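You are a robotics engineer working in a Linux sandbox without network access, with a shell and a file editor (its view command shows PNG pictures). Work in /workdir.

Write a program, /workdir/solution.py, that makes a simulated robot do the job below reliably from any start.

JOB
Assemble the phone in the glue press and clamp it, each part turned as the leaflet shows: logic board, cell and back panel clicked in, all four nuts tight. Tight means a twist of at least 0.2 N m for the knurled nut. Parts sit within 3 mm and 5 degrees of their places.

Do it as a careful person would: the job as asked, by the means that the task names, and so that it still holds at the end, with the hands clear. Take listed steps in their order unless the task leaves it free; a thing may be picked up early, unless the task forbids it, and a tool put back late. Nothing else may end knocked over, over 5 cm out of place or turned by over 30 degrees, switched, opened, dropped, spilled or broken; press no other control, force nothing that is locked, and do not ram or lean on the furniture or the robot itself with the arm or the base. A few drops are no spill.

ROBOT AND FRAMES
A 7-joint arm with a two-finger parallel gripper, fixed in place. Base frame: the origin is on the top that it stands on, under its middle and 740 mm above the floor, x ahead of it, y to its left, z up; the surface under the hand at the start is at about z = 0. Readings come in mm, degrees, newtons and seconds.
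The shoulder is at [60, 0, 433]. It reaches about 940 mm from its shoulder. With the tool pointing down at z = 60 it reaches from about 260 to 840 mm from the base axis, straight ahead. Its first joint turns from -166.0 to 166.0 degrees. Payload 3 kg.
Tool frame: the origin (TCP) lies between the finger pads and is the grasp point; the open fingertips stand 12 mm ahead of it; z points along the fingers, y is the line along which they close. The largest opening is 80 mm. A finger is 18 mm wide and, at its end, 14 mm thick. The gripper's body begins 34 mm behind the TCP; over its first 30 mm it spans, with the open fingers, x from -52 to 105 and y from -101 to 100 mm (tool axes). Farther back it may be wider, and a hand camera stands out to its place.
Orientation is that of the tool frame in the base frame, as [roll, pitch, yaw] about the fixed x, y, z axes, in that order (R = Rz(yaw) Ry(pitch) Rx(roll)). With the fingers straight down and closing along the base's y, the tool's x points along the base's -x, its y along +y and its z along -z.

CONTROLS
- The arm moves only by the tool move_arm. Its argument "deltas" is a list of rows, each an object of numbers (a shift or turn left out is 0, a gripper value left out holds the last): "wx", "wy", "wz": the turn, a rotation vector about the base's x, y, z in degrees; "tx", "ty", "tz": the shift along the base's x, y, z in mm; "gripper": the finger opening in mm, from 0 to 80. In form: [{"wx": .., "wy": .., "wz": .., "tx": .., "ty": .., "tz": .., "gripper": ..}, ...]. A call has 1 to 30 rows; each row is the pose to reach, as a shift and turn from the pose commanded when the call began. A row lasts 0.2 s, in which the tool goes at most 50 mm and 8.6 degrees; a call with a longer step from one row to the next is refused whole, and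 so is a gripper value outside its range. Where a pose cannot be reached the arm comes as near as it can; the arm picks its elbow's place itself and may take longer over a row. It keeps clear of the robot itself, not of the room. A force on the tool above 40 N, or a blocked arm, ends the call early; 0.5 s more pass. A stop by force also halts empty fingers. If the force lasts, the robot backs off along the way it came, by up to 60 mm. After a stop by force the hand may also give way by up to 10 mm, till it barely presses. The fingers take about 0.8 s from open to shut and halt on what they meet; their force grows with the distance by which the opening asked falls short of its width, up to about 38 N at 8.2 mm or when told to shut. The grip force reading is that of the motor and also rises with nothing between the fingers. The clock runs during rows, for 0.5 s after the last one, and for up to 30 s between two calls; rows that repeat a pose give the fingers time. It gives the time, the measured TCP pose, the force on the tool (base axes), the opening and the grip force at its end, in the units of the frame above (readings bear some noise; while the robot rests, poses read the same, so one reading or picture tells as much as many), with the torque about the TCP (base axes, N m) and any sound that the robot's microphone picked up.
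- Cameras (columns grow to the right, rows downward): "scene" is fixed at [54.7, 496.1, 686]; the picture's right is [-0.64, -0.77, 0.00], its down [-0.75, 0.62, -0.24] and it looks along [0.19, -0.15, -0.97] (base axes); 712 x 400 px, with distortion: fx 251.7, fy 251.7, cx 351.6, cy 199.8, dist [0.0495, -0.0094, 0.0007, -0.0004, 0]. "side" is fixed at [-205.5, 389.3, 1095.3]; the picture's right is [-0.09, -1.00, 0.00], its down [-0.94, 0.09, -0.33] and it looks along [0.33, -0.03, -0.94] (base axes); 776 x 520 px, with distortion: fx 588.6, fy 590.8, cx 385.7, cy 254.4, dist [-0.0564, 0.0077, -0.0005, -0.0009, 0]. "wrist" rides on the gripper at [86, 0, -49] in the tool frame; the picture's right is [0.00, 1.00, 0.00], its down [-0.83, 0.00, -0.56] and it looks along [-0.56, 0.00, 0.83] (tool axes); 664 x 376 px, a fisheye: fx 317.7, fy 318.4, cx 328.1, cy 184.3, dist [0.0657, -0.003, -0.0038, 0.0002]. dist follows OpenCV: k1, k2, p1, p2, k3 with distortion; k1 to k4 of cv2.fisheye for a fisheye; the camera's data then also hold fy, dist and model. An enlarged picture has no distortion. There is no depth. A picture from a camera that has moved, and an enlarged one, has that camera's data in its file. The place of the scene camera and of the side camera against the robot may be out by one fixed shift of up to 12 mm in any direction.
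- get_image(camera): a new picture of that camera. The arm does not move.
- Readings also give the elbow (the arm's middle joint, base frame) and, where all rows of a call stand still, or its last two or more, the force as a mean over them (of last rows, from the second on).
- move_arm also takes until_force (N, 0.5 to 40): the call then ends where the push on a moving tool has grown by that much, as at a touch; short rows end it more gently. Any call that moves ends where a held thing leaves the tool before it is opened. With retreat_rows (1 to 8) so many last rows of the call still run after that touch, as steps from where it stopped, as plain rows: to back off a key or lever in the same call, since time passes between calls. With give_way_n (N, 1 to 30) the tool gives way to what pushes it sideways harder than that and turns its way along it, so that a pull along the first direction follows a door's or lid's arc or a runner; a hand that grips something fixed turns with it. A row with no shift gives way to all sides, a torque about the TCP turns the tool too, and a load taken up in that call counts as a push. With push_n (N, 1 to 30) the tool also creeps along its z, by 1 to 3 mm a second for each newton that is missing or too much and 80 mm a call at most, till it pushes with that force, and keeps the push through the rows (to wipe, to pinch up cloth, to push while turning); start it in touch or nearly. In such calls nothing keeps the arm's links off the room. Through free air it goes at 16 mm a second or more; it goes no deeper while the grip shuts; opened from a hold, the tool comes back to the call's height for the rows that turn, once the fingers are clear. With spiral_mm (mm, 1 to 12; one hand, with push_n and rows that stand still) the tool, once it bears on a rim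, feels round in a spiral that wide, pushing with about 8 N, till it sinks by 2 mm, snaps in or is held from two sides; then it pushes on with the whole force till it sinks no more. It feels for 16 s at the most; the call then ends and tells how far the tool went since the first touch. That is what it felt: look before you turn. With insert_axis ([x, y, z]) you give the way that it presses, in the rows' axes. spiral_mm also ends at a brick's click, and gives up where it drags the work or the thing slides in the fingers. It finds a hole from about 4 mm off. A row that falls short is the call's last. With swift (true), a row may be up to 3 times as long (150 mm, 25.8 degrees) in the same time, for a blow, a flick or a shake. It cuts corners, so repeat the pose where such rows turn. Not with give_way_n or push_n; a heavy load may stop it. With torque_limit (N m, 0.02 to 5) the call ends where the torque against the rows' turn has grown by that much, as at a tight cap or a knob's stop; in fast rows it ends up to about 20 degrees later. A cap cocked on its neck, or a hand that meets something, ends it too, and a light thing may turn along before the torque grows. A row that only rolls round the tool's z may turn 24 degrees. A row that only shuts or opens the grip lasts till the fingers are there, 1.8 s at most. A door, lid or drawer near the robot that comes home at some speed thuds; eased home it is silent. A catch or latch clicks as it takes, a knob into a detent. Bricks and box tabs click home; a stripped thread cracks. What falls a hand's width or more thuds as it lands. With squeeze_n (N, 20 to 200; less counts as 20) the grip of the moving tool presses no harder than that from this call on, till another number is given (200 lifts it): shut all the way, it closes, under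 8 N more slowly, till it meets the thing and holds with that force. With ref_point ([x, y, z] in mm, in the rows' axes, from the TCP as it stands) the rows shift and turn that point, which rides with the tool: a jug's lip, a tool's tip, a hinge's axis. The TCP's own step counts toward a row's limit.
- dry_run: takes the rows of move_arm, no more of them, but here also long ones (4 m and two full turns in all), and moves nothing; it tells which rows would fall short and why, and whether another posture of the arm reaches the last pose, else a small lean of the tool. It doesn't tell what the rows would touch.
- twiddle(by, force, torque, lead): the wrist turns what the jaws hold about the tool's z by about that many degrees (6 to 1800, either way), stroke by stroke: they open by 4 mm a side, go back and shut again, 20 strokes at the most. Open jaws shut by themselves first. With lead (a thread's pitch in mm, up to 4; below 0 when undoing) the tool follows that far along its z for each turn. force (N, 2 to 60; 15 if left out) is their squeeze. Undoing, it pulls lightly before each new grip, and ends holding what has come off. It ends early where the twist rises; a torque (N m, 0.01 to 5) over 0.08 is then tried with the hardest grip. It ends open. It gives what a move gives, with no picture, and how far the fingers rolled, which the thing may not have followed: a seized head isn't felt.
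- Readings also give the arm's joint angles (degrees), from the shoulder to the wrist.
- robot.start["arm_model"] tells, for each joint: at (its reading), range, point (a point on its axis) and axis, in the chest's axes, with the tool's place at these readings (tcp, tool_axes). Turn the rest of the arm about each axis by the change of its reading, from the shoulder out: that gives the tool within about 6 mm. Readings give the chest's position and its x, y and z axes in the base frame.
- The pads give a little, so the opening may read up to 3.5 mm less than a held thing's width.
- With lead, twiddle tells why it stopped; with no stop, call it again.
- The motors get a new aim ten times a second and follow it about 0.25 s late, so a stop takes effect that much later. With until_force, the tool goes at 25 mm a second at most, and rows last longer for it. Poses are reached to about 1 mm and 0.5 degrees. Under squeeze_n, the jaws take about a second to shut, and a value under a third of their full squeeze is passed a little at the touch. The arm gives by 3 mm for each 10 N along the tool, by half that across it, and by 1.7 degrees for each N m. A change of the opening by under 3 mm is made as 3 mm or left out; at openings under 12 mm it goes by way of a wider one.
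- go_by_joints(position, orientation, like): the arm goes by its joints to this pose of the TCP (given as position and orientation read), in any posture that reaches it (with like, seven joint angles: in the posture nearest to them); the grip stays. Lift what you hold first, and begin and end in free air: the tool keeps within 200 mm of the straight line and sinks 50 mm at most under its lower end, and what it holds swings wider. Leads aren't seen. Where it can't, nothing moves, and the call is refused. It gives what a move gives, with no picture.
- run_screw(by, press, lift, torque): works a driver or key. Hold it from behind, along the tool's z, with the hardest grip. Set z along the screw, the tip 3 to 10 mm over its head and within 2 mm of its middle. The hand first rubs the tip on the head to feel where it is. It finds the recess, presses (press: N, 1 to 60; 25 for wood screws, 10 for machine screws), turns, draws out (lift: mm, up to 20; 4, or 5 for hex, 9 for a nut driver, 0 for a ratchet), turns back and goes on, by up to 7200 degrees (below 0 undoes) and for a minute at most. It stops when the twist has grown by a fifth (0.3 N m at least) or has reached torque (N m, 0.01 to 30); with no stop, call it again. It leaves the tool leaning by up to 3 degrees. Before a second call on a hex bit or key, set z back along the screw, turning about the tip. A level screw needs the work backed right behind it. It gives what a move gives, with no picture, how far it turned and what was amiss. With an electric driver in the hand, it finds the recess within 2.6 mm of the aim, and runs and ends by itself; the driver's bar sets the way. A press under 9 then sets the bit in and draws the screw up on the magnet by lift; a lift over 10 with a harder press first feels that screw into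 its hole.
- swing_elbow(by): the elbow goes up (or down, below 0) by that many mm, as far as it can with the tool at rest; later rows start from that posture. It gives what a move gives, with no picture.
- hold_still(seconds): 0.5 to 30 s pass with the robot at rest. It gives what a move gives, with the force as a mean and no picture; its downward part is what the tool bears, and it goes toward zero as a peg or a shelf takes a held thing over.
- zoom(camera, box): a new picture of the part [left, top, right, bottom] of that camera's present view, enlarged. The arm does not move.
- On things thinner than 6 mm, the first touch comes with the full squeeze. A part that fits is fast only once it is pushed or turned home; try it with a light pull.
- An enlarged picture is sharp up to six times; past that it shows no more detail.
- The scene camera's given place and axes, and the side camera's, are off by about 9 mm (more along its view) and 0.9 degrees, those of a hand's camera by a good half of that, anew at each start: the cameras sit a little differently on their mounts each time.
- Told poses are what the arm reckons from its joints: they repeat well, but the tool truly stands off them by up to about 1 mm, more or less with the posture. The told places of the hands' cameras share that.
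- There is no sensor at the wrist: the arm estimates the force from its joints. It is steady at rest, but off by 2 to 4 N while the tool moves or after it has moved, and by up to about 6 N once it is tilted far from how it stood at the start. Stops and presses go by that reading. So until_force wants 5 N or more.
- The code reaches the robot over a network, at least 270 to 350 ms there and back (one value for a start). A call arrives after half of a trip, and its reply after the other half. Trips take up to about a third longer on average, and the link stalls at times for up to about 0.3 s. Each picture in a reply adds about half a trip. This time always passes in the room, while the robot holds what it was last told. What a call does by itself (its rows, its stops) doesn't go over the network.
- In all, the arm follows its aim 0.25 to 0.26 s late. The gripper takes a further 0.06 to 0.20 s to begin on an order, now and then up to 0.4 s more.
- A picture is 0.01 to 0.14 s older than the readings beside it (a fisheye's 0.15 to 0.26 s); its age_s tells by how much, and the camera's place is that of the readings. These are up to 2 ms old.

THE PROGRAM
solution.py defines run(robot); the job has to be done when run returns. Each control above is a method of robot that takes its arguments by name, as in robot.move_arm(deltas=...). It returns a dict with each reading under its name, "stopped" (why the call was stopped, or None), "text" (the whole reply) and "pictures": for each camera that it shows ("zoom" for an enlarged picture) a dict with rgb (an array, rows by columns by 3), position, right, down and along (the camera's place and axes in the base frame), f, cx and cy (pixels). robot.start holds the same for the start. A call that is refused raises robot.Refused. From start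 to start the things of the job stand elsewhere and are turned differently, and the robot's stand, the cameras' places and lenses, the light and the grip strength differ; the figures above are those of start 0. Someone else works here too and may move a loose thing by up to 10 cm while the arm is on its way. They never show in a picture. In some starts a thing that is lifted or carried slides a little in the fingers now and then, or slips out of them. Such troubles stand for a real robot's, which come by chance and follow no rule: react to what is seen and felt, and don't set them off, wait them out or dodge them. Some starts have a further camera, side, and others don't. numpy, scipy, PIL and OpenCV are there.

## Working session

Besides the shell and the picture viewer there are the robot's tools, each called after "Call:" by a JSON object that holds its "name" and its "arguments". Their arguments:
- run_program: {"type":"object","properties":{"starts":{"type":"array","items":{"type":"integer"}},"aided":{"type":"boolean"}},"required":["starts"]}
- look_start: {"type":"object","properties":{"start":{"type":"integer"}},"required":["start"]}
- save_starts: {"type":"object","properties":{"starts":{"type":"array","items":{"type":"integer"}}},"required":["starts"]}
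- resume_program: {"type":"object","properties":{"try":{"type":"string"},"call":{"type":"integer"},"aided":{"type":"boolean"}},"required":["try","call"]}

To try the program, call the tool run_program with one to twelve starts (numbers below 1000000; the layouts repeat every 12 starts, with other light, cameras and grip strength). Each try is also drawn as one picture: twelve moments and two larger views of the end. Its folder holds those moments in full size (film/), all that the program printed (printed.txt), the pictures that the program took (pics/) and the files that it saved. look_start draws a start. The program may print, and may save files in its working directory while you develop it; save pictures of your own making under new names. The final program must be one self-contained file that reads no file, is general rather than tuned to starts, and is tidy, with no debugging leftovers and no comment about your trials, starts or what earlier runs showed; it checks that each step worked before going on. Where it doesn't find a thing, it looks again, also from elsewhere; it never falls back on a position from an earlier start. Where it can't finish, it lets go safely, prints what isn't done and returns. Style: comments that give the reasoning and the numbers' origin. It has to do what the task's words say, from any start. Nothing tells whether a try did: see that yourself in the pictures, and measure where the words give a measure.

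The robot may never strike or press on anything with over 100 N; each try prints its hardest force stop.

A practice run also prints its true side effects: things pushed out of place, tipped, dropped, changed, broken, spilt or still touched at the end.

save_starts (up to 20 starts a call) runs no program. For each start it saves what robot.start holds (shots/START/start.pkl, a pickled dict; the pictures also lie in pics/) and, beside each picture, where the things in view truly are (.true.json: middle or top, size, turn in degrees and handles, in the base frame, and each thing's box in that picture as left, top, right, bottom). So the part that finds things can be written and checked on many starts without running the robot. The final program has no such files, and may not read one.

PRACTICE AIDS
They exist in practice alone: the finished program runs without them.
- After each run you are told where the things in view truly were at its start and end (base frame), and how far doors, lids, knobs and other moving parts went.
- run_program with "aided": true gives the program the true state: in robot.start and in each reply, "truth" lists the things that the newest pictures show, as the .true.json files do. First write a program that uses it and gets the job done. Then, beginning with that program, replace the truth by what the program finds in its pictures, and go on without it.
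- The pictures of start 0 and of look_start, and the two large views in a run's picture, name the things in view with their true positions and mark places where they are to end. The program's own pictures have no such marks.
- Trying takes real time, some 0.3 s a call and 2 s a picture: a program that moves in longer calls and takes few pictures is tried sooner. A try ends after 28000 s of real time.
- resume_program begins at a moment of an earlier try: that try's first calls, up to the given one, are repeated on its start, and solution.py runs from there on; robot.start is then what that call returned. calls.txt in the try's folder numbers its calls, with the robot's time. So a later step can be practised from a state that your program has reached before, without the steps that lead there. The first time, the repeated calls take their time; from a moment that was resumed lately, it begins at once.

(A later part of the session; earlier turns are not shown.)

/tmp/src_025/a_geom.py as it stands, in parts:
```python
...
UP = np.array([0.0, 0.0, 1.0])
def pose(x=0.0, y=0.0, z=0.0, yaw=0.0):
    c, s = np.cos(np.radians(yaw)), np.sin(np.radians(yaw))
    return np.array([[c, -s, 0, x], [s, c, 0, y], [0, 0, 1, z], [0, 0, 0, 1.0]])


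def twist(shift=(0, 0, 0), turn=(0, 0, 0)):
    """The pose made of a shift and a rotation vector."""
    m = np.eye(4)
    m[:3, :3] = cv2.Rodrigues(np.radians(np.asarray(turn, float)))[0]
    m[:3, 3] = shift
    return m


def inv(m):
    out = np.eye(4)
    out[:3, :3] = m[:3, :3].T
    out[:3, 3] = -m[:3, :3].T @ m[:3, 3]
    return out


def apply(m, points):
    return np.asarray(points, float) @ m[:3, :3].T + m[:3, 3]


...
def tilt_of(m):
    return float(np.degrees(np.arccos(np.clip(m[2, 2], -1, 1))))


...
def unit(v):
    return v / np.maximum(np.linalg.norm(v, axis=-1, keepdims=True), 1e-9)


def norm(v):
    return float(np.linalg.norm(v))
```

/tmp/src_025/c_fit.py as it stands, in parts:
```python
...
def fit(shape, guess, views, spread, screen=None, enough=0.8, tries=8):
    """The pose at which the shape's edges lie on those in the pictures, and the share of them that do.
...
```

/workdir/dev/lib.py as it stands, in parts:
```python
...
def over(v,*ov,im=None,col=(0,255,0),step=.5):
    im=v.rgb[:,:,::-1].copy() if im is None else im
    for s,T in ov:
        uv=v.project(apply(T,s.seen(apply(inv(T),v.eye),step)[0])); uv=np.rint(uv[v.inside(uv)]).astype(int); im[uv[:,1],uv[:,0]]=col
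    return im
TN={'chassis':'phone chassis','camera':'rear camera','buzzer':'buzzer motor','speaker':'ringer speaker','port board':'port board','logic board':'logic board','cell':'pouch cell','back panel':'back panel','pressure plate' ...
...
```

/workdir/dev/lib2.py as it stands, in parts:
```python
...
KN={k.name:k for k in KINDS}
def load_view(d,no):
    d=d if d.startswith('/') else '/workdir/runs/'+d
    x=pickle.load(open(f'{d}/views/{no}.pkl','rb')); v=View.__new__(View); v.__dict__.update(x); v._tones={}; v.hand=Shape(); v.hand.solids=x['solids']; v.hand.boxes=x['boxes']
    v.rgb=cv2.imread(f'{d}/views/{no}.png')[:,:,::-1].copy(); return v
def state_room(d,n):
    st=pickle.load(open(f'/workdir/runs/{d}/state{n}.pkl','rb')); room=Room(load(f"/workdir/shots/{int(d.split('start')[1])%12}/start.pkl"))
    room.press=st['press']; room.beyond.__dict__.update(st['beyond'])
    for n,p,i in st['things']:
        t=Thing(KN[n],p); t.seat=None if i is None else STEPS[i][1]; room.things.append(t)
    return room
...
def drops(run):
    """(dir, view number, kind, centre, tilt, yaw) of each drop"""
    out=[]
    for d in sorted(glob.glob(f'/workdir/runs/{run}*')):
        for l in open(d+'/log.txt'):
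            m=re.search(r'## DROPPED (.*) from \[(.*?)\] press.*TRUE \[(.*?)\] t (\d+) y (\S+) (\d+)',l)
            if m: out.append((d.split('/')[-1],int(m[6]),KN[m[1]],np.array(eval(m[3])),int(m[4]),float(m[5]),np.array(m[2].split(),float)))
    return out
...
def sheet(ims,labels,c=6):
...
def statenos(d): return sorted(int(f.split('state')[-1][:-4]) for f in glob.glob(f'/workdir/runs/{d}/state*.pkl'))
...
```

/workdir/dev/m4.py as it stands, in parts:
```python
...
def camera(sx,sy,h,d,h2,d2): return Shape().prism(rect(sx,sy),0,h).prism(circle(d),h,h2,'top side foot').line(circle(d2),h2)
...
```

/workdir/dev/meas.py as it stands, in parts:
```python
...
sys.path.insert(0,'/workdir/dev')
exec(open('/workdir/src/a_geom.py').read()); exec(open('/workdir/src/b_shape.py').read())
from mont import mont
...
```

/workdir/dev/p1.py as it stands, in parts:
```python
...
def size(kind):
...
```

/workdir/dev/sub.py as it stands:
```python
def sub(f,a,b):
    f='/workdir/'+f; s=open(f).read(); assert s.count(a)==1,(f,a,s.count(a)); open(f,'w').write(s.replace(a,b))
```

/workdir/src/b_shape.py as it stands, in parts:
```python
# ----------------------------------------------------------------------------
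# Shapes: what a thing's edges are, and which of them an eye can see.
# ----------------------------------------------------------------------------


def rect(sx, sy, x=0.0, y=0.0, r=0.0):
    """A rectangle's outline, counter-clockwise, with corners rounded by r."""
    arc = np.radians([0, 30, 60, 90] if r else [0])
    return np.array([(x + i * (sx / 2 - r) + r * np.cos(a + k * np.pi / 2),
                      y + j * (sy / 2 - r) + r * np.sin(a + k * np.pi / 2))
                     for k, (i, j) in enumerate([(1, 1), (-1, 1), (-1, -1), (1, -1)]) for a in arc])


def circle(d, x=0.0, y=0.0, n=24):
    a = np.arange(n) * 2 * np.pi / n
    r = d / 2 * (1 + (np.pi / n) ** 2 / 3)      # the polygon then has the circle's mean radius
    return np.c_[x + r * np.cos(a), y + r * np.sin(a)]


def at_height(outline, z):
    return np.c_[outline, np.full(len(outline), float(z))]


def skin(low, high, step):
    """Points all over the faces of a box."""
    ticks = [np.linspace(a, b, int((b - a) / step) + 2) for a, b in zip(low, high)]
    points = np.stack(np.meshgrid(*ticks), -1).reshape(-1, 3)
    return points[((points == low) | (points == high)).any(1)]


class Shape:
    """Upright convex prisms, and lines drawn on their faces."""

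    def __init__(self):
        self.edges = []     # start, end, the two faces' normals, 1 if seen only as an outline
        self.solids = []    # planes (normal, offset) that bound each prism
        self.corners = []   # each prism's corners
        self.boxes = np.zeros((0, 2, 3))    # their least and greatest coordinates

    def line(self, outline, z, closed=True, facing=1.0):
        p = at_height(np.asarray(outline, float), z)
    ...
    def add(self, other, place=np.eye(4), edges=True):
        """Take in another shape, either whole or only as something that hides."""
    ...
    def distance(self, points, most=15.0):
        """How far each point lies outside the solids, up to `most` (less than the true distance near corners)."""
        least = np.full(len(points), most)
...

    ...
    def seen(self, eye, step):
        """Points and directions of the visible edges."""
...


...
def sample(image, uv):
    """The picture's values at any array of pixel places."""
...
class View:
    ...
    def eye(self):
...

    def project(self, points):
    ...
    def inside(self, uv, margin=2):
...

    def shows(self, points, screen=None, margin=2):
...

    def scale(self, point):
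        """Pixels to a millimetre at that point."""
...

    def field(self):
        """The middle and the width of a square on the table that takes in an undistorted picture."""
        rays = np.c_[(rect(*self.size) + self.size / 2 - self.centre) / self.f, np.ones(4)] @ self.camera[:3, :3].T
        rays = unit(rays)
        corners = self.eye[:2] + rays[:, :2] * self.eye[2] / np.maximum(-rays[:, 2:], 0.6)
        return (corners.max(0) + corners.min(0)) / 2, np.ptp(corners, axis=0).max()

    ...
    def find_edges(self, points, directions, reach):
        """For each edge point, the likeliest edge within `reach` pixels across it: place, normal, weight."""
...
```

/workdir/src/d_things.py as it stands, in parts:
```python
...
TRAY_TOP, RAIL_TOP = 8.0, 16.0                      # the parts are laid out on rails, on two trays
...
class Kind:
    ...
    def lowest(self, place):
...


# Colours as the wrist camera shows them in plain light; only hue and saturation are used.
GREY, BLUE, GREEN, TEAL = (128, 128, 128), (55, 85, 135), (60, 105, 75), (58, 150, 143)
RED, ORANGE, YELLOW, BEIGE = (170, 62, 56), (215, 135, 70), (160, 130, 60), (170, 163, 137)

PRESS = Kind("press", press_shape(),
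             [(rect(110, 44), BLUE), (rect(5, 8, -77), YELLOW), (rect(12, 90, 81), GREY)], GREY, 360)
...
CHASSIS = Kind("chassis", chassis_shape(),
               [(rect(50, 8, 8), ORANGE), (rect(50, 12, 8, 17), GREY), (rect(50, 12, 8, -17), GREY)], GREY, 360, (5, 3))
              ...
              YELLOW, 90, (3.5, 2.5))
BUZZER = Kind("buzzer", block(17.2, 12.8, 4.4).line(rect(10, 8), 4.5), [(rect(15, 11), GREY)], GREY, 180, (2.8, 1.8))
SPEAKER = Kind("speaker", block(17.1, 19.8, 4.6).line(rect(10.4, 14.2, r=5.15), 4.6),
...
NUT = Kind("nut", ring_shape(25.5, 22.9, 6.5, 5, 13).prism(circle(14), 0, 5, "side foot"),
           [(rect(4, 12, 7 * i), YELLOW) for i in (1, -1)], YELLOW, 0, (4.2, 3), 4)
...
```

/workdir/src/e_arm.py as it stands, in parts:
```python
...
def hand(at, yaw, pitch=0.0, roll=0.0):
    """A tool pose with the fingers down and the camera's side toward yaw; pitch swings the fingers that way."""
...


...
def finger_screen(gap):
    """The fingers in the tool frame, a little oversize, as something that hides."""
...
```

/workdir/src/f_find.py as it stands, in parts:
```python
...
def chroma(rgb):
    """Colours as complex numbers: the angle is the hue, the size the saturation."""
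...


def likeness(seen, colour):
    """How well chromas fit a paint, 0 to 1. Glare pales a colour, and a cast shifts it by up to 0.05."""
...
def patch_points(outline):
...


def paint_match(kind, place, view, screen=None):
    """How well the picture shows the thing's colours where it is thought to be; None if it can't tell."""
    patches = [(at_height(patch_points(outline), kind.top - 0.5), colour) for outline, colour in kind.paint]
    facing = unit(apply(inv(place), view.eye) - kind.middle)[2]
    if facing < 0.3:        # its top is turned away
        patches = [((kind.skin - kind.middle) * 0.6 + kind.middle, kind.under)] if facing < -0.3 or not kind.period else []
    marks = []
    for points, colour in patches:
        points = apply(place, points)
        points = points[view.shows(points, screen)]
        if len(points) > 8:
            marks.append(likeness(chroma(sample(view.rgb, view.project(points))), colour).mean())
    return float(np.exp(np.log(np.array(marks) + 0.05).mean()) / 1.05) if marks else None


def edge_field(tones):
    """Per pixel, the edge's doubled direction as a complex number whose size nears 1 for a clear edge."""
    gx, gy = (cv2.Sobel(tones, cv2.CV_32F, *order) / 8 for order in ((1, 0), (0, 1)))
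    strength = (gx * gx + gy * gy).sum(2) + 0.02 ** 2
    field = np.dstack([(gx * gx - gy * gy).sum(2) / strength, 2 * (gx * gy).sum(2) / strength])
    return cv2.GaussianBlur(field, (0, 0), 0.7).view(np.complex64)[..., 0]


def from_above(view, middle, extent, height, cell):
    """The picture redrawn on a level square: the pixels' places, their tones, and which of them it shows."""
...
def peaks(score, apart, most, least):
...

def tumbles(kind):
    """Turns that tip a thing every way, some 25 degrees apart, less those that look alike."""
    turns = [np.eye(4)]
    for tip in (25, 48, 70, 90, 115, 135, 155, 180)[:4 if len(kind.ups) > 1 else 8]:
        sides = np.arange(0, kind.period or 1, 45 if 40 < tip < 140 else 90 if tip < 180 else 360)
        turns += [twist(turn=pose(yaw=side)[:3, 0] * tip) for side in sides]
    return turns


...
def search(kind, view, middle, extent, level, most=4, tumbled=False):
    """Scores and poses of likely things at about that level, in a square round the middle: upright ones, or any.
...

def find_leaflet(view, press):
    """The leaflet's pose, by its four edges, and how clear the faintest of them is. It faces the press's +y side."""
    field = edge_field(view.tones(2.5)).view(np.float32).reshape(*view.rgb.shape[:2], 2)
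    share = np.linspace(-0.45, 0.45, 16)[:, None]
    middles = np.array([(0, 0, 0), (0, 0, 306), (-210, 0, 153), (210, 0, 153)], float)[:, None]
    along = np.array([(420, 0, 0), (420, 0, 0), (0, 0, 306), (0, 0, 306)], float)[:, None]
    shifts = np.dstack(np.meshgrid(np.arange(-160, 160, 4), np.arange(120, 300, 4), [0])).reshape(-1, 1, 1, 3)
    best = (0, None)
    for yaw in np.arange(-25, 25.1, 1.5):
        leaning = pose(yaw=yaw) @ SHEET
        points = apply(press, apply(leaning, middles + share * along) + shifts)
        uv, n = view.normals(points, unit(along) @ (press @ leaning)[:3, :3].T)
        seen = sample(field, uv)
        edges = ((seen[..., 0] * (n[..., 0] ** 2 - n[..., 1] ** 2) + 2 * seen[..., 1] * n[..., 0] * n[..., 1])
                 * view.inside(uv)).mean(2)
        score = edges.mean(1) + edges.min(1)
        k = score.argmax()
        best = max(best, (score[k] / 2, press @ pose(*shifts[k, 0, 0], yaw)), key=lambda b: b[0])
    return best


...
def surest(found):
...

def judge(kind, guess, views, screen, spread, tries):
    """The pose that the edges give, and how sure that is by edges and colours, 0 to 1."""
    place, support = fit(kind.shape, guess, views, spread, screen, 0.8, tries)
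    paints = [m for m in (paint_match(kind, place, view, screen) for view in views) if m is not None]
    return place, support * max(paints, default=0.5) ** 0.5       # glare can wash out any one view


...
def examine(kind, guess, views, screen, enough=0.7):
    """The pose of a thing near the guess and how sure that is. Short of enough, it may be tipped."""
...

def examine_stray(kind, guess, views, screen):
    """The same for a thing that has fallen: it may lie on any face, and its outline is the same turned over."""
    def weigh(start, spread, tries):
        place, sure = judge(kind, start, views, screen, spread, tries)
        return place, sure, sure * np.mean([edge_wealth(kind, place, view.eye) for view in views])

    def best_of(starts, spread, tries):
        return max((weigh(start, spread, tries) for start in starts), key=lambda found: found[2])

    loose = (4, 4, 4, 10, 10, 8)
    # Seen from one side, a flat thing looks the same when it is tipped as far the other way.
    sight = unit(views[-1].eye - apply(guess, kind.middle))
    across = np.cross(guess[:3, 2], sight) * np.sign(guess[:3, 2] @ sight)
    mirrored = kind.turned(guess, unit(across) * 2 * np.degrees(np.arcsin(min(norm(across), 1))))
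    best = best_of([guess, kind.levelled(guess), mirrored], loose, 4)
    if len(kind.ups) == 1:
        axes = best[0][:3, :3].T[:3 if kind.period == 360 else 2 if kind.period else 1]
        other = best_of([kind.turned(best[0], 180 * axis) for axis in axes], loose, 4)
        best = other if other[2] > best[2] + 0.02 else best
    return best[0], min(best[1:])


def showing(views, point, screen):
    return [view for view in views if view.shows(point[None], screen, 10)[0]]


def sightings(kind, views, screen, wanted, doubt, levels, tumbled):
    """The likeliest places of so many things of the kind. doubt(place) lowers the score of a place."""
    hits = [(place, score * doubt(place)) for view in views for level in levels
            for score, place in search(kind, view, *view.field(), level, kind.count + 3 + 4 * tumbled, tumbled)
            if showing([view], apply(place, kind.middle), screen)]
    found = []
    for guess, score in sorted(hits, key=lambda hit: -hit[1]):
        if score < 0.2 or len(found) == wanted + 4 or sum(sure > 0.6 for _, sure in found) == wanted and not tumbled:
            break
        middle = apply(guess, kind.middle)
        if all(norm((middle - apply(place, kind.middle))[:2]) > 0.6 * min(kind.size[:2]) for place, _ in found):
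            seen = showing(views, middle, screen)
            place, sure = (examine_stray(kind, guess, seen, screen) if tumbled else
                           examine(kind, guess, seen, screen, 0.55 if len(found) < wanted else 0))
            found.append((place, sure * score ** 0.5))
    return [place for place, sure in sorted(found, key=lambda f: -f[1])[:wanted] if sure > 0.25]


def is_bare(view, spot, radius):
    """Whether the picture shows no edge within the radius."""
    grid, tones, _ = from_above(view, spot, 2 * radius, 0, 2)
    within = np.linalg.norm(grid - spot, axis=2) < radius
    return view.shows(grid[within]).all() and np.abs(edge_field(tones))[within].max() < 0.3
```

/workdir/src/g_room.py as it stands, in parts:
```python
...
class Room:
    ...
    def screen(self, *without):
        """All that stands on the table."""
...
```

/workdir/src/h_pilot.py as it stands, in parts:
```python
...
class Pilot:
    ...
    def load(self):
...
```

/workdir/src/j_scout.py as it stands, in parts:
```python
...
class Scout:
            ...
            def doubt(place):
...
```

```bash
cd /workdir && cp -r src /tmp/src_026 && cat > /tmp/e.py <<'E'
exec(open('dev/sub.py').read())
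s=open('src/f_find.py').read()
a=s.index('def tumbles(kind)'); b=s.index('def find_leaflet')
s=s[:a]+'''def search(kind, view, middle, extent, level, most=4):
    """Scores and poses of likely upright things at about that level, in a square round the middle.

    The picture is redrawn in the plane of the thing's top, and where it has the thing's main
    colour it is matched with the thing's edges at every turn.
    """
    cell = np.clip(kind.radius / 20, 0.7, 4)        # mm to a pixel: each thing is drawn at about one size
    half = int(kind.radius / cell) + 2
    grid, tones, shown = from_above(view, middle, extent, level + kind.top, cell)
    outline, colour = kind.paint[0]
    coloured = cv2.GaussianBlur(np.float32(likeness(chroma(np.exp(tones) - 40), colour) * shown), (0, 0), 0.8)
    coloured = cv2.dilate(coloured, np.ones((2 * int(norm(outline.mean(0)) / cell) + 3,) * 2, np.uint8))
    rows, columns = np.nonzero(coloured > 0.3)
    if not len(rows):
        return []
    crop = np.s_[max(rows.min() - half, 0):rows.max() + half, max(columns.min() - half, 0):columns.max() + half]
    grid, coloured, field = grid[crop], coloured[crop], edge_field(tones[crop]) * shown[crop]
    padded = [fft.next_fast_len(n + half) for n in field.shape]
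    spectrum = fft.fft2(field, padded)
    points, along = kind.shape.seen(UP * 1e5, cell / 2)
    near = np.abs(points[:, 2] - kind.top) < (5.5 if kind is CHASSIS else 3)
    edges, along = points[near] @ (1, 1j, 0) / cell, along[near] @ (1, 1j, 0)
    normals = -along ** 2 / (np.abs(along) + 1e-9) / np.abs(along).sum()
    best, best_yaw = np.zeros(field.shape), np.zeros(field.shape)
    for yaw in np.arange(0, kind.period or 1, min(10, 130 / half)):     # the rim moves by 2.3 pixels a step
        turn = np.exp(1j * np.radians(yaw))
        kernel = np.zeros(padded, np.complex64)
        np.add.at(kernel, (np.rint((edges * turn).imag).astype(int), np.rint((edges * turn).real).astype(int)),
                  normals * turn ** 2)
        score = fft.ifft2(spectrum * fft.fft2(kernel).conj()).real[:len(best), :best.shape[1]]
        best_yaw[score > best] = yaw
        best = np.maximum(best, score)
    return [(score, pose(*grid[at][:2], level, best_yaw[at]))
            for score, at in peaks(best * coloured, 0.6 * min(kind.size[:2]) / cell, most, 0.15)]


'''+s[b:]
a=s.index('def examine_stray'); b=s.index('def showing')
s=s[:a]+s[b:]
a=s.index('def sightings'); b=s.index('def is_bare')
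s=s[:a]+'''def sightings(kind, views, screen, doubt):
    """The likeliest places of the things of a kind as they are laid out. doubt(place) lowers the score of a place."""
    level = RAIL_TOP if kind.period else TRAY_TOP / 2
    hits = [(place, score * doubt(place)) for view in views
            for score, place in search(kind, view, *view.field(), level, kind.count + 3)
            if showing([view], apply(place, kind.middle), screen)]
    found = []
    for guess, score in sorted(hits, key=lambda hit: -hit[1]):
        if score < 0.2 or len(found) == kind.count + 4 or sum(sure > 0.6 for _, sure in found) == kind.count:
            break
        middle = apply(guess, kind.middle)
        if all(norm((middle - apply(place, kind.middle))[:2]) > 0.6 * min(kind.size[:2]) for place, _ in found):
            enough = 0.55 if len(found) < kind.count else 0
            place, sure = examine(kind, guess, showing(views, middle, screen), screen, enough)
            found.append((place, sure * score ** 0.5))
    return [place for place, sure in sorted(found, key=lambda f: -f[1])[:kind.count] if sure > 0.25]


'''+s[b:]
a=s.index('def paint_match'); b=s.index('def edge_field')
s=s[:a]+'''def paint_match(kind, place, views, screen):
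    """How well the thing's colours show where it is thought to be. Glare can wash out any one view: the best counts."""
    best = []
    for view in views:
        patches = [(at_height(patch_points(outline), kind.top - 0.5), colour) for outline, colour in kind.paint]
        facing, worth = unit(apply(inv(place), view.eye) - kind.middle)[2], 1
        if facing < 0.3:
            # Its top is turned away. A plain underside says less than a top of several colours.
            patches = [((kind.skin - kind.middle) * 0.6 + kind.middle, kind.under)]
            worth = 1 if all(colour == kind.under for _, colour in kind.paint) else 0.7
        marks = []
        for points, colour in patches:
            points = apply(place, points)
            points = points[view.shows(points, screen)]
            if len(points) > 8:
                rgb = sample(view.rgb, view.project(points))
                # A light paint reads 95 or more; the chassis's floor and the plate's foam some 50 or less.
                light = np.clip((rgb.mean(1) - 50) / 35, 0, 1) if colour in (BEIGE, SILVER) and facing >= 0.3 else 1
                marks.append((likeness(chroma(rgb), colour) * light).mean())
        if marks:
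            best.append(worth * float(np.exp(np.log(np.array(marks) + 0.05).mean()) / 1.05))
    return max(best, default=0.5)


'''+s[b:]
open('src/f_find.py','w').write(s)
sub('src/f_find.py','''    paints = [m for m in (paint_match(kind, place, view, screen) for view in views) if m is not None]
    return place, support * max(paints, default=0.5) ** 0.5       # glare can wash out any one view
''','''    return place, support * paint_match(kind, place, views, screen) ** 0.5
''')
sub('src/d_things.py','''# Colours as the wrist camera shows them in plain light; only hue and saturation are used.
GREY, BLUE, GREEN, TEAL = (128, 128, 128), (55, 85, 135), (60, 105, 75), (58, 150, 143)
''','''# Colours as the wrist camera shows them in plain light. Grey stands for any shade of it.
GREY, SILVER, BLUE, GREEN, TEAL = (128, 128, 128), (170, 170, 170), (55, 85, 135), (60, 105, 75), (58, 150, 143)
''')
sub('src/d_things.py','''[(rect(15, 11), GREY)], GREY, 180''','''[(rect(15, 11), SILVER)], SILVER, 180''')
open('src/f_stray.py','w').write('''# ----------------------------------------------------------------------------
# Searching for a thing that has fallen or been moved. It may lie any way up, among the others.
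# ----------------------------------------------------------------------------


def unexplained(view, known):
    """A mask of the picture without the fingers and without the edges of the known things."""
    mask = np.ones(view.rgb.shape[:2], np.float32)
    points = known.seen(view.eye, 0.5)[0]
    points = points[view.inside(view.project(points))]
    for point, uv in zip(points, np.rint(view.project(points)).astype(int).tolist()):
        cv2.circle(mask, uv, int(0.3 * view.scale(point) + 2), 0, -1)
    for corners in view.hand.corners:
        cv2.fillConvexPoly(mask, cv2.convexHull(np.rint(view.project(corners)).astype(np.int32)), 0)
    return mask


def grain(kind):
    """The mm to a pixel at which a thing is searched for: it is then some 20 pixels across."""
    return np.sqrt(kind.size[:2].prod()) / 20


def attitudes(kind):
    """Turns for every way a thing can lie, less those that look alike, in sets that span 90 degrees of yaw."""
    tips = [twist(turn=pose(yaw=side)[:3, 0] * tip) for tip in np.arange(0, 180 / len(kind.ups) + 1, 22.5)
            for side in np.arange(0, kind.period or 1, 360 / max(1, 4 * round(4 * np.sin(np.radians(tip)))))]
    steps = round(0.4 * norm(kind.size) / grain(kind))        # its ends move by 2 pixels a step
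    yaws = np.array([pose(yaw=90 * k / steps) for k in range(4 * steps)])
    return (yaws @ np.array(tips)[:, None])[..., :3, :3].reshape(-1, steps, 3, 3)


def sketches(kind, turns, middle, eye, step):
    """The thing's edges at each turn: points, directions and weights. An outline shows more surely than an inner edge."""
    e = np.array(kind.shape.edges)
    counts = (np.linalg.norm(e[:, 3:6] - e[:, :3], axis=1) / step).astype(int) + 1
    k = np.repeat(np.arange(len(e)), counts)
    points, along = kind.shape.spots(k, np.concatenate([(np.arange(n) + 0.5) / n for n in counts]))
    to_eye = ((eye - middle) @ turns + kind.middle)[:, None] - points
    first, second = ((to_eye * e[k, i:i + 3]).sum(-1) > 0 for i in (6, 9))
    turns = turns.transpose(0, 2, 1)
    return middle + (points - kind.middle) @ turns, along @ turns, (first ^ second) + (first & second) * (1 - e[k, 12]) / 2


class Matcher:
    """Matches a kind of thing with the part of a picture that lies within `reach` mm of a point."""

    def __init__(self, kind, view, mask, middle, reach):
        self.kind, self.view, self.middle = kind, view, middle
        self.pixel, self.centre = grain(kind) * view.scale(middle), view.project(middle)
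        self.size = fft.next_fast_len(int((2.2 * reach + 1.2 * norm(kind.size)) / grain(kind)))
        ticks = (np.arange(self.size) - self.size // 2) * self.pixel
        self.uv = self.centre + np.dstack(np.meshgrid(ticks, ticks))
        tones = sample(view.tones(round(max(0.6, 0.5 * self.pixel), 1)), self.uv)
        # Its outline has its own colour beside it.
        own = cv2.dilate(np.float32(likeness(chroma(np.exp(tones) - 40), kind.under)), np.ones((5, 5), np.uint8))
        free = sample(cv2.blur(mask, (int(self.pixel) + 1,) * 2), self.uv) * view.inside(self.uv)
        self.spectrum = fft.fft2(edge_field(tones) * free * (0.3 + 0.7 * own))

    def pixels(self, points):
        """Rows and columns, from the middle."""
        return np.moveaxis(np.rint((self.view.project(points) - self.centre) / self.pixel).astype(int), -1, 0)[::-1]

    def scores(self, turns):
        """For each turn, a map of how much edge the thing explains there. An edge under 0.3 counts against it."""
        points, along, weights = sketches(self.kind, turns, self.middle, self.view.eye, 0.7 * grain(self.kind))
        (rows, columns), normals = self.pixels(points), self.view.normals(points, along)[1] @ (1, 1j)
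        kernels = np.zeros((len(turns), self.size, self.size), np.complex64)
        for weight in (0.5, 1):         # edges that fall on one pixel count once
            i, j = np.nonzero(weights == weight)
            kernels[i, rows[i, j], columns[i, j]] = weight * normals[i, j] ** 2
        length = np.abs(kernels).sum((1, 2), keepdims=True)
        return fft.ifft2(self.spectrum * fft.fft2(kernels).conj()).real - 0.3 * length


def suspects(kind, view, known, level):
    """Scores and points, at about that level, where a wide picture may show the thing."""
    middle, extent = view.field()
    matcher = Matcher(kind, view, unexplained(view, known), np.r_[middle, level], 0.42 * extent)
    best = np.zeros((matcher.size,) * 2, np.float32)
    for turns in attitudes(kind):
        best = np.maximum(best, matcher.scores(turns).max(0))
    return [(score, view.meet(matcher.uv[at], level)) for score, at in peaks(best, 14, 8, 8)]


def merit(kind, place, views, masks, screen):
    """How well the pictures bear out a pose by edges that nothing known explains, and by colours. About 1 at best."""
    hiding, step, gain = Shape().add(screen, edges=False).add(kind.shape, place, False), grain(kind) / 3, 0
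    for view, mask in zip(views, masks):
        points, along, weights = (a[0] for a in sketches(kind, place[None, :3, :3], apply(place, kind.middle), view.eye, step))
        weights = weights * view.shows(points, hiding, 6) * np.linalg.norm(np.cross(along, unit(view.eye - points)), axis=1)
        uv, reach = view.project(points), max(2.5, 0.5 * view.scale(place[:3, 3]))
        found, _, clear = view.find_edges(points, along, reach)
        hits = np.minimum(1, 2 * clear) * np.exp(-(np.linalg.norm(found - uv, axis=1) / (0.7 * reach)) ** 4)
        # By chance some four in ten find an edge.
        gain += weights @ np.where(sample(mask, uv) > 0.5, hits - 0.4, -0.05) * step / 0.6
    sunk = -min(screen.distance(apply(place, kind.skin)).min(), kind.lowest(place))
    return (gain / len(views) / (2 * kind.size[:2].sum()) * paint_match(kind, place, views, screen)
            / (1 + (max(0, sunk) / 4) ** 4))


def locate(kind, middle, reach, views, screen, known):
    """The pose of a thing whose middle is within reach of a point, from close pictures, and its merit."""
    ticks = np.arange(-reach, reach, grain(kind))
    spots = middle + np.stack(np.meshgrid(ticks, ticks, ticks), -1).reshape(-1, 3)
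    spots = spots[(spots[:, 2] > 0) & (np.linalg.norm(spots - middle, axis=1) < reach)]
    masks = [unexplained(view, known) for view in views]
    matchers = [Matcher(kind, view, mask, middle, reach) for view, mask in zip(views, masks)]
    lookups = [(matcher, *(matcher.pixels(spots) + matcher.size // 2)) for matcher in matchers]
    guesses = []
    for turns in attitudes(kind):
        scores = sum(matcher.scores(turns)[:, rows, columns] for matcher, rows, columns in lookups)
        i, j = np.unravel_index(scores.argmax(), scores.shape)
        place = np.eye(4)
        place[:3, :3], place[:3, 3] = turns[i], spots[j] - turns[i] @ kind.middle
        guesses.append((place, scores[i, j]))

    def weigh(guess):
        place = fit(kind.shape, guess, views, (grain(kind) + 1,) * 3 + (8, 8, 8), screen, 0.85, 2)[0]
        return place, merit(kind, place, views, masks, screen)

    best = surest(weigh(guess) for guess, _ in sorted(guesses, key=lambda guess: -guess[1])[:20])
    # Turned over, its body has the same outline.
    body = kind.shape.boxes[0].mean(0)
    return surest([best] + [weigh(best[0] @ twist(body, 180 * axis) @ twist(-body)) for axis in np.eye(3)])
''')
sub('src/b_shape.py','''    def field(self):
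        """The middle and the width of a square on the table that takes in an undistorted picture."""
        rays = np.c_[(rect(*self.size) + self.size / 2 - self.centre) / self.f, np.ones(4)] @ self.camera[:3, :3].T
        rays = unit(rays)
        corners = self.eye[:2] + rays[:, :2] * self.eye[2] / np.maximum(-rays[:, 2:], 0.6)
''','''    def meet(self, uv, level):
        """Where the line of sight through a pixel of an undistorted picture meets a level; a flat line is cut short."""
        ray = unit(self.camera[:3, :3] @ np.r_[(uv - self.centre) / self.f, 1])
        return self.eye + ray * (self.eye[2] - level) / max(-ray[2], 0.6)

    def field(self):
        """The middle and the width of a square on the table that takes in an undistorted picture."""
        corners = np.array([self.meet(uv, 0)[:2] for uv in rect(*self.size) + self.size / 2])
''')
E
python3 /tmp/e.py; cat > dev/t13.py <<'E'
exec(open('/workdir/dev/lib2.py').read())
def known_of(room,*without):
    s=Shape().add(PRESS.shape,room.press)
    for t in room.things:
        if t not in without: s.add(t.kind.shape,t.place)
    return s
def clean(room,k,T,V):
    TT=[x for v in V for x in v.truth]
    room.things=[t for t in room.things if not(t.kind is k and (k.count==1 or T and norm(t.middle-T['centre'])<60 and (t.seat is None or norm(t.middle-T['centre'])<9)))]
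    room.things=[t for t in room.things if t.kind is NUT or t.seat is not None or any(x['name']==TN[t.kind.name] and norm(x['centre']-t.middle)<8 for x in TT)]
def case(i):
    d,nos,kn,p,T=CASES[i]; k=KN[kn]; room=state_room(d,max(n for n in statenos(d) if n<=nos[0]))
    V=[load_view(d,n) for n in nos]; clean(room,k,T,V)
    for v in V: v.hand=Shape().add(finger_screen(40),v.tcp,False)
    return d,k,np.r_[p[:2],max(p[2],2)],T,room,V
CASES=pickle.load(open('/tmp/cases.pkl','rb'))
if len(sys.argv)>1:
    out={}
    for i in range(int(sys.argv[1]),len(CASES),2):
        if sys.argv[2]=='pos' and not CASES[i][4] or sys.argv[2]=='neg' and (CASES[i][4] or i%6>1): continue
        d,k,p,T,room,V=case(i); t0=time.time()
        out[i]=locate(k,p,16+k.radius/4,V,room.screen(),known_of(room)); 
    pickle.dump(out,open(f'/tmp/loc{sys.argv[2]}{sys.argv[1]}.pkl','wb')); print(time.time()-t0)
E
cat > dev/t14.py <<'E'
sys_argv=__import__('sys').argv; mode=sys_argv[1]; del sys_argv[1:]
exec(open('/workdir/dev/t13.py').read())
R={**pickle.load(open(f'/tmp/loc{mode}0.pkl','rb')),**pickle.load(open(f'/tmp/loc{mode}1.pkl','rb'))}
ims=[];lab=[];good=[]
for i in sorted(R):
    d,nos,kn,p,T=CASES[i]; k=KN[kn]; f=R[i]
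    def ok(f):
        t=tilt_of(f[0]); dt=min(abs(t-T['tilt']),abs(180-t-T['tilt']) if len(k.ups)>1 else 999)
        return dt<8 and norm(apply(f[0],k.middle)-T['centre'])<(4.5 if k.radius<50 else 8)
    if T and ok(f) and f[1]>.3 or not T and f[1]<.2: good.append(round(float(f[1]),2)); continue
    print(i,kn[:4],'true',T and T['tilt'],'got',round(tilt_of(f[0])),round(f[1],2),'err',T and (apply(f[0],k.middle)-T['centre']).round())
    for n in nos:
        v=load_view(d,n); ims.append(crop(v,apply(f[0],k.middle),2.4*k.radius+16,170,cv2.dilate(over(v,(k.shape,f[0]),step=.1),np.ones((2,2))))); lab.append(str(i))
print(len(good),'good of',len(R),np.percentile(good,[0,5,10,25,50,75,90,100]))
if ims: sheet(ims[:48],lab[:48],8)
E
export OMP_NUM_THREADS=1; time (python3 dev/t13.py 0 pos & python3 dev/t13.py 1 pos; wait); python3 dev/t14.py pos
```

```text
5.346524477005005
3.2250285148620605
9 cell true 11 got 170 0.48 err [-1.  0. -0.]
116 pres true 163 got 174 0.2 err [ 1. -4. -5.]
125 slee true 0 got 180 0.22 err [-1. -0.  0.]
232 bar true 78 got 94 0.38 err [  6. -11.  -3.]
239 nut true 90 got 4 0.0 err [-0. -0. -3.]
91 good of 96 [0.37 0.47 0.53 0.69 0.84 1.19 1.47 2.  ]
real	4m32.212s
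user	8m57.891s
sys	0m0.809s
```

View /workdir/v/a.png

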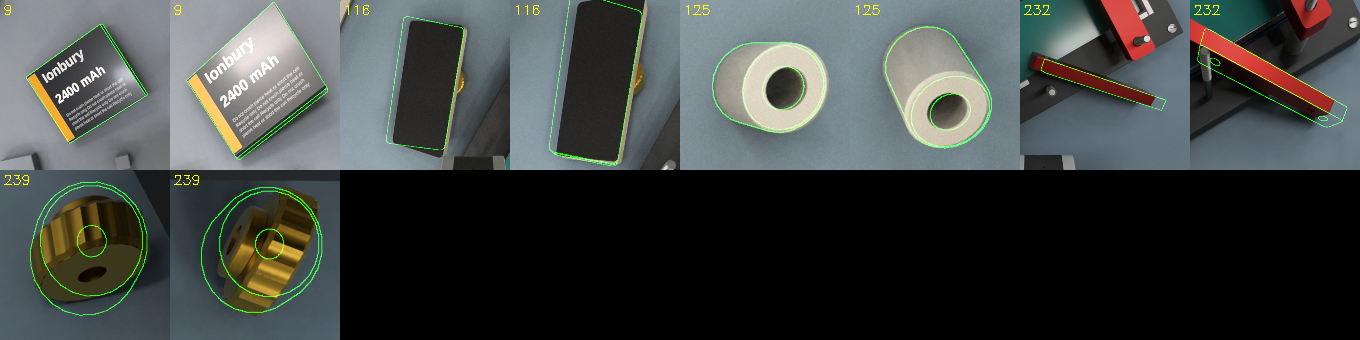

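```bash
cd /workdir && export OMP_NUM_THREADS=1; cat > /tmp/a.py <<'E'
exec(open('/workdir/dev/t13.py').read())
_m=merit
def merit(kind,place,views,masks,screen):
    r=_m(kind,place,views,masks,screen); OUT.append((round(r,2),sh(place).round(1),round(paint_match(kind,place,views,screen),2),round(-min(screen.distance(apply(place, kind.skin)).min(), kind.lowest(place)),1))); return r
for i in (9,116,232):
    OUT=[]; d,k,p,T,room,V=case(i); locate(k,p,16+k.radius/4,V,room.screen(),known_of(room)); print(T)
    for o in sorted(OUT[:-3],key=lambda o:-o[0])[:3]+OUT[-3:]: print(*o)
E
python3 /tmp/a.py & python3 dev/t13.py 1 neg; wait; python3 dev/t13.py 0 neg;  python3 dev/t14.py neg
```

```text
{'name': 'pouch cell', 'centre': [658.0, 329.0, 17.0], 'size': [63.0, 53.0, 5.0], 'yaw': -117.0, 'tilt': 11, 'foot_top_z': [8.0, 27.0]}
0.45 [ 657.1  329.    13.9    1.4  -10.9 -117.5] 0.97 -7.3
0.41 [ 657.7  328.6   14.3   -3.9  -10.  -117.1] 0.99 -7.0
0.4 [ 658.3  329.4   19.   175.8   -9.5 -116.9] 0.69 -7.5
0.48 [ 657.5  329.8   19.2  179.2  -10.4 -117.4] 0.69 -8.7
0.48 [ 657.5  329.8   19.2 -179.2   10.4   62.6] 0.69 -8.7
0.15 [657.1 329.1  14.8   0.8  10.3  62.6] 0.23 -8.7
{'name': 'pressure plate', 'centre': [448.0, -358.0, 13.0], 'size': [123.0, 57.0, 10.0], 'yaw': -160.0, 'tilt': 163, 'foot_top_z': [0.0, 27.0]}
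0.15 [ 448.4 -361.3   12.  -173.5   -0.7 -160.4] 0.68 3.7
0.13 [ 449.  -358.9   17.5 -161.7    0.    19.6] 0.68 6.0
0.13 [ 449.  -358.9   17.5  161.7   -0.  -160.4] 0.68 6.0
0.0 [ 449.  -361.5    8.7    6.4   -2.8 -160.7] 0.05 6.4
0.0 [ 449.  -361.9    5.7   -6.4    1.9   19.4] 0.05 4.8
0.2 [ 448.7 -361.1   12.9  174.     0.4   19.6] 0.68 3.1
{'name': 'clamp bar', 'centre': [400.0, -291.0, 25.0], 'size': [20.0, 118.0, 10.0], 'yaw': -90.0, 'tilt': 78, 'foot_top_z': [0.0, 50.0]}
0.35 [ 409.6 -298.4   22.4 -107.6   74.9  114.3] 1.0 2.7
0.34 [ 402.2 -305.1   21.6   71.8   74.9  113.7] 1.0 2.7
0.02 [ 400.8 -288.9   11.    -5.1   79.4   27.7] 0.99 5.9
0.26 [ 402.  -305.3   21.7   75.    75.2  116.8] 1.0 2.5
0.31 [ 402.1 -305.3   21.4  -74.4  -75.6  -63.8] 1.0 2.4
0.38 [ 409.5 -298.6   22.4  105.1  -75.2  -63.3] 1.0 2.5
4.264595985412598Traceback (most recent call last):
  File "/workdir/dev/t13.py", line 22, in <module>
    out[i]=locate(k,p,16+k.radius/4,V,room.screen(),known_of(room));
           ~~~~~~^^^^^^^^^^^^^^^^^^^^^^^^^^^^^^^^^^^^^^^^^^^^^^^^^^
  File "/workdir/src/f_stray.py", line 111, in locate
    scores = sum(matcher.scores(turns)[:, rows, columns] for matcher, rows, columns in lookups)
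  File "/workdir/src/f_stray.py", line 111, in <genexpr>
    scores = sum(matcher.scores(turns)[:, rows, columns] for matcher, rows, columns in lookups)
                 ~~~~~~~~~~~~~~~~~~~~~^^^^^^^^^^^^^^^^^^
IndexError: index 90 is out of bounds for axis 2 with size 90
Traceback (most recent call last):
  File "/workdir/dev/t14.py", line 10, in <module>
    if T and ok(f) and f[1]>.3 or not T and f[1]<.2: good.append(round(float(f[1]),2)); continue
                                            ^^^^^^^
TypeError: '<' not supported between instances of 'tuple' and 'float'
```

View /workdir/v/a.png

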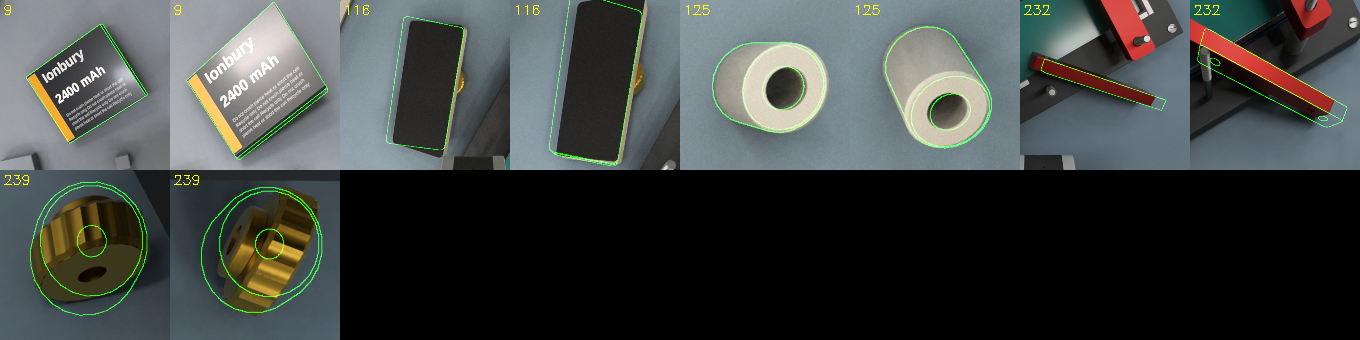

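```bash
cd /workdir && export OMP_NUM_THREADS=1; cat > /tmp/e.py <<'E'
exec(open('dev/sub.py').read())
f='src/f_stray.py'
sub(f,'''    sunk = -min(screen.distance(apply(place, kind.skin)).min(), kind.lowest(place))
    return (gain / len(views) / (2 * kind.size[:2].sum()) * paint_match(kind, place, views, screen)
            / (1 + (max(0, sunk) / 4) ** 4))
''','''    # It can't lie inside another thing, but it may have knocked one a little aside.
    points = apply(place, kind.skin * 0.8 + kind.middle * 0.2)
    sunk = (np.minimum(screen.distance(points), points[:, 2]) < -1).mean()
    return gain / len(views) / (2 * kind.size[:2].sum()) * paint_match(kind, place, views, screen) / (1 + (6 * sunk) ** 2)
''')
sub(f,'''*(matcher.pixels(spots) + matcher.size // 2))''','''*(matcher.pixels(spots) + matcher.size // 2) % matcher.size)''')
sub(f,'''    body = kind.shape.boxes[0].mean(0)
    return surest([best] + [weigh(best[0] @ twist(body, 180 * axis) @ twist(-body)) for axis in np.eye(3)])
''','''    body = kind.shape.boxes[0].mean(0)
    for _ in range(2):
        best = surest([best] + [weigh(best[0] @ twist(body, 180 * axis) @ twist(-body)) for axis in np.eye(3)])
    return best
''')
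E
python3 /tmp/e.py; (python3 dev/t13.py 0 neg & python3 dev/t13.py 1 neg; wait);  python3 dev/t14.py neg
```

```text
2.823608636856079
2.3856008052825928
6 port true None got 2 1.45 err None
12 slee true None got 180 1.24 err None
13 slee true None got 180 0.84 err None
31 slee true None got 180 1.28 err None
42 nut true None got 1 0.75 err None
55 spea true None got 90 0.54 err None
67 logi true None got 179 0.76 err None
78 back true None got 0 0.79 err None
79 back true None got 0 1.12 err None
85 nut true None got 0 0.56 err None
97 buzz true None got 115 0.49 err None
103 buzz true None got 85 0.22 err None
121 slee true None got 180 0.76 err None
138 nut true None got 1 0.52 err None
145 came true None got 179 0.52 err None
157 buzz true None got 93 0.34 err None
162 port true None got 6 1.01 err None
181 nut true None got 179 1.19 err None
186 nut true None got 179 0.93 err None
187 nut true None got 85 0.46 err None
192 spea true None got 1 1.42 err None
198 cell true None got 9 0.89 err None
223 slee true None got 90 1.03 err None
234 bar true None got 79 0.67 err None
253 nut true None got 89 0.37 err None
35 good of 60 [-0.11 -0.1  -0.09 -0.01  0.    0.04  0.11  0.13]
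```

View /workdir/v/a.png

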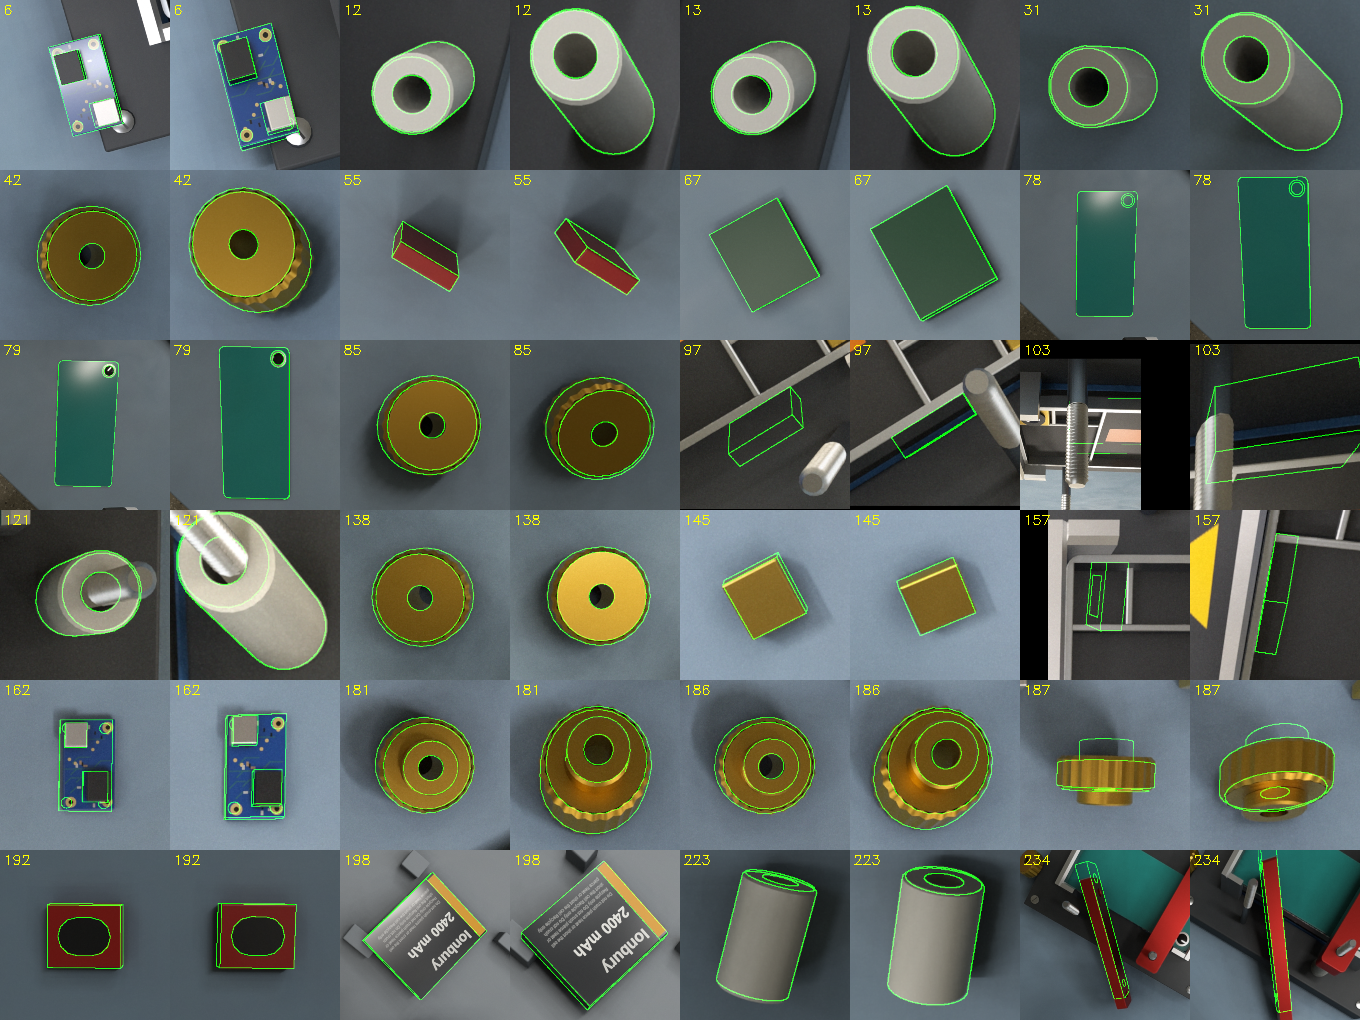

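```bash
cd /workdir && export OMP_NUM_THREADS=1; cat > /tmp/e.py <<'E'
exec(open('dev/sub.py').read())
s=open('src/f_find.py').read()
a=s.index('def paint_match'); b=s.index('def edge_field')
s=s[:a]+'''def paint_match(kind, place, views, screen):
    """How well the pictures show the thing's colours where it is thought to be."""
    facing = [unit(apply(inv(place), view.eye) - kind.middle)[2] for view in views]
    patches, worth = [(at_height(patch_points(outline), kind.top - 0.5), colour) for outline, colour in kind.paint], 1
    if max(facing) > 0.3:
        views = [view for view, share in zip(views, facing) if share > 0.3]
    else:
        # Its top is turned away. A plain underside says less than a top of several colours.
        worth = 1 if all(colour == kind.under for _, colour in patches) else 0.7
        patches = [((kind.skin - kind.middle) * 0.6 + kind.middle, kind.under)]
    marks = []
    for points, colour in patches:
        points, seen = apply(place, points), []
        for view in views:
            if (shown := view.shows(points, screen)).sum() > 8:
                rgb = sample(view.rgb, view.project(points[shown]))
                # A light paint reads 95 or more; the chassis's floor and the plate's foam some 50 or less.
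                light = np.clip((rgb.mean(1) - 50) / 35, 0, 1) if colour in (BEIGE, SILVER) else 1
                seen.append((likeness(chroma(rgb), colour) * light).mean())
        if seen:
            marks.append(min(seen) if colour == GREY else max(seen))        # glare can make any one view grey
    return worth * float(np.exp(np.log(np.array(marks) + 0.05).mean()) / 1.05) if marks else 0.5


'''+s[b:]
open('src/f_find.py','w').write(s)
E
python3 /tmp/e.py; cat > dev/t12.py <<'E'
part=int(__import__('sys').argv.pop(1))
exec(open('/workdir/dev/t13.py').read())
for i,(d,no,k,c,t,y,near) in enumerate(drops('026')):
    if i%2!=part: continue
    room=state_room(d,no); v=load_view(d,no); t0=time.time(); clean(room,k,dict(centre=c),[v]); v.hand=Shape().add(finger_screen(40),v.tcp,False)
    if not v.shows(c[None].astype(float))[0]: continue
    hits=suspects(k,v,known_of(room),12)
    rank=[j for j,(s,p) in enumerate(hits) if norm(v.project(p)-v.project(c))/v.scale(c)<max(6,k.radius/3)]
    print(d[9:],no,k.name[:4],'t',t,'rank',rank[:1],*([round(hits[rank[0]][0])] if rank else []),'top',[round(h[0]) for h in hits[:4]],f'{time.time()-t0:.0f}s',flush=True)
E
(python3 dev/t12.py 0 > /tmp/o0 & python3 dev/t12.py 1 > /tmp/o1; wait); cat /tmp/o0 /tmp/o1 | grep -v 'rank \[0\]'; cat /tmp/o0 /tmp/o1 | grep  'rank \[0\]' | awk '{printf "%s:%s/%s ",$3,$8,$NF}'
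```

```text
1 1526 slee t 90 rank [1] 57 top [74, 57, 39, 38] 6s
1 1730 nut t 0 rank [] top [63, 12] 2s
2 372 logi t 24 rank [] top [12] 17s
2 496 back t 4 rank [] top [18, 14] 3s
2 1522 slee t 0 rank [4] 26 top [40, 36, 31, 27] 5s
2 1844 nut t 0 rank [1] 68 top [70, 68, 57, 22] 3s
22 1429 nut t 90 rank [1] 35 top [70, 35] 1s
4 525 back t 3 rank [] top [21, 15] 5s
1 266 port t 0 rank [] top [17, 16, 15, 15] 37s
1 1212 pres t 0 rank [4] 41 top [61, 59, 52, 49] 2s
1 1879 nut t 90 rank [] top [19, 9] 3s
2 53 chas t 0 rank [] top [56, 55, 52, 50] 3s
2 435 cell t 11 rank [5] 42 top [44, 44, 44, 43] 5s
2 1655 slee t 0 rank [1] 39 top [41, 39, 30, 26] 8s
2 1794 bar t 6 rank [1] 52 top [86, 52, 38, 29] 7s
22 197 buzz t 90 rank [1] 29 top [31, 29, 29, 25] 23s
22 1370 nut t 90 rank [1] 22 top [29, 22, 17] 2s
4 299 port t 0 rank [] top [14, 10, 10, 10] 34s
4 1164 slee t 0 rank [3] 33 top [65, 40, 40, 33] 8s
8 79 chas t 0 rank [1] 52 top [54, 52, 51, 49] 6s
came:35/30s spea:64/32s logi:38/18s back:35/5s slee:70/5s nut:75/3s came:61/23s spea:28/29s logi:31/19s slee:48/8s slee:54/7s nut:64/4s came:91/30s spea:49/32s slee:45/4s bar:85/3s came:55/15s spea:25/18s logi:44/12s slee:52/6s slee:53/4s came:36/27s spea:27/18s logi:52/18s slee:69/7s slee:50/4s bar:71/6s came:87/18s buzz:55/40s cell:46/7s slee:70/5s bar:85/3s nut:67/2s buzz:34/37s port:43/43s back:49/2s slee:49/6s slee:48/7s buzz:38/44s port:27/22s pres:67/2s slee:44/6s nut:15/2s port:16/19s cell:49/4s slee:53/5s slee:43/7s buzz:65/39s cell:44/5s pres:68/2s bar:70/6s 
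```

```bash
cd /workdir && export OMP_NUM_THREADS=1; cat > /tmp/a.py <<'E'
exec(open('/workdir/dev/t13.py').read())
ims=[];lab=[]
for d,no,k,c,t,y,near in drops('026'):
    if (d[9:],no) in (('1',266),('4',299),('2',372),('2',53),('1',1879),('2',435),('1',1212),('2',1522)):
        room=state_room(d,no); v=load_view(d,no); clean(room,k,dict(centre=c),[v]); v.hand=Shape().add(finger_screen(40),v.tcp,False)
        m=unexplained(v,known_of(room)); ims.append(crop(v,c,2.4*k.radius+30,220)); ims.append(crop(v,c,2.4*k.radius+30,220,(v.rgb[:,:,::-1]*m[...,None]).astype(np.uint8)))
        p,me=locate(k,c+0.,12,[v],room.screen(),known_of(room)); lab+=[f'{no} {k.name[:4]}',f'{me:.2f} t{tilt_of(p):.0f} {t}']
sheet(ims,lab,6)
E
python3 /tmp/a.py
```

```text
(no output)
```

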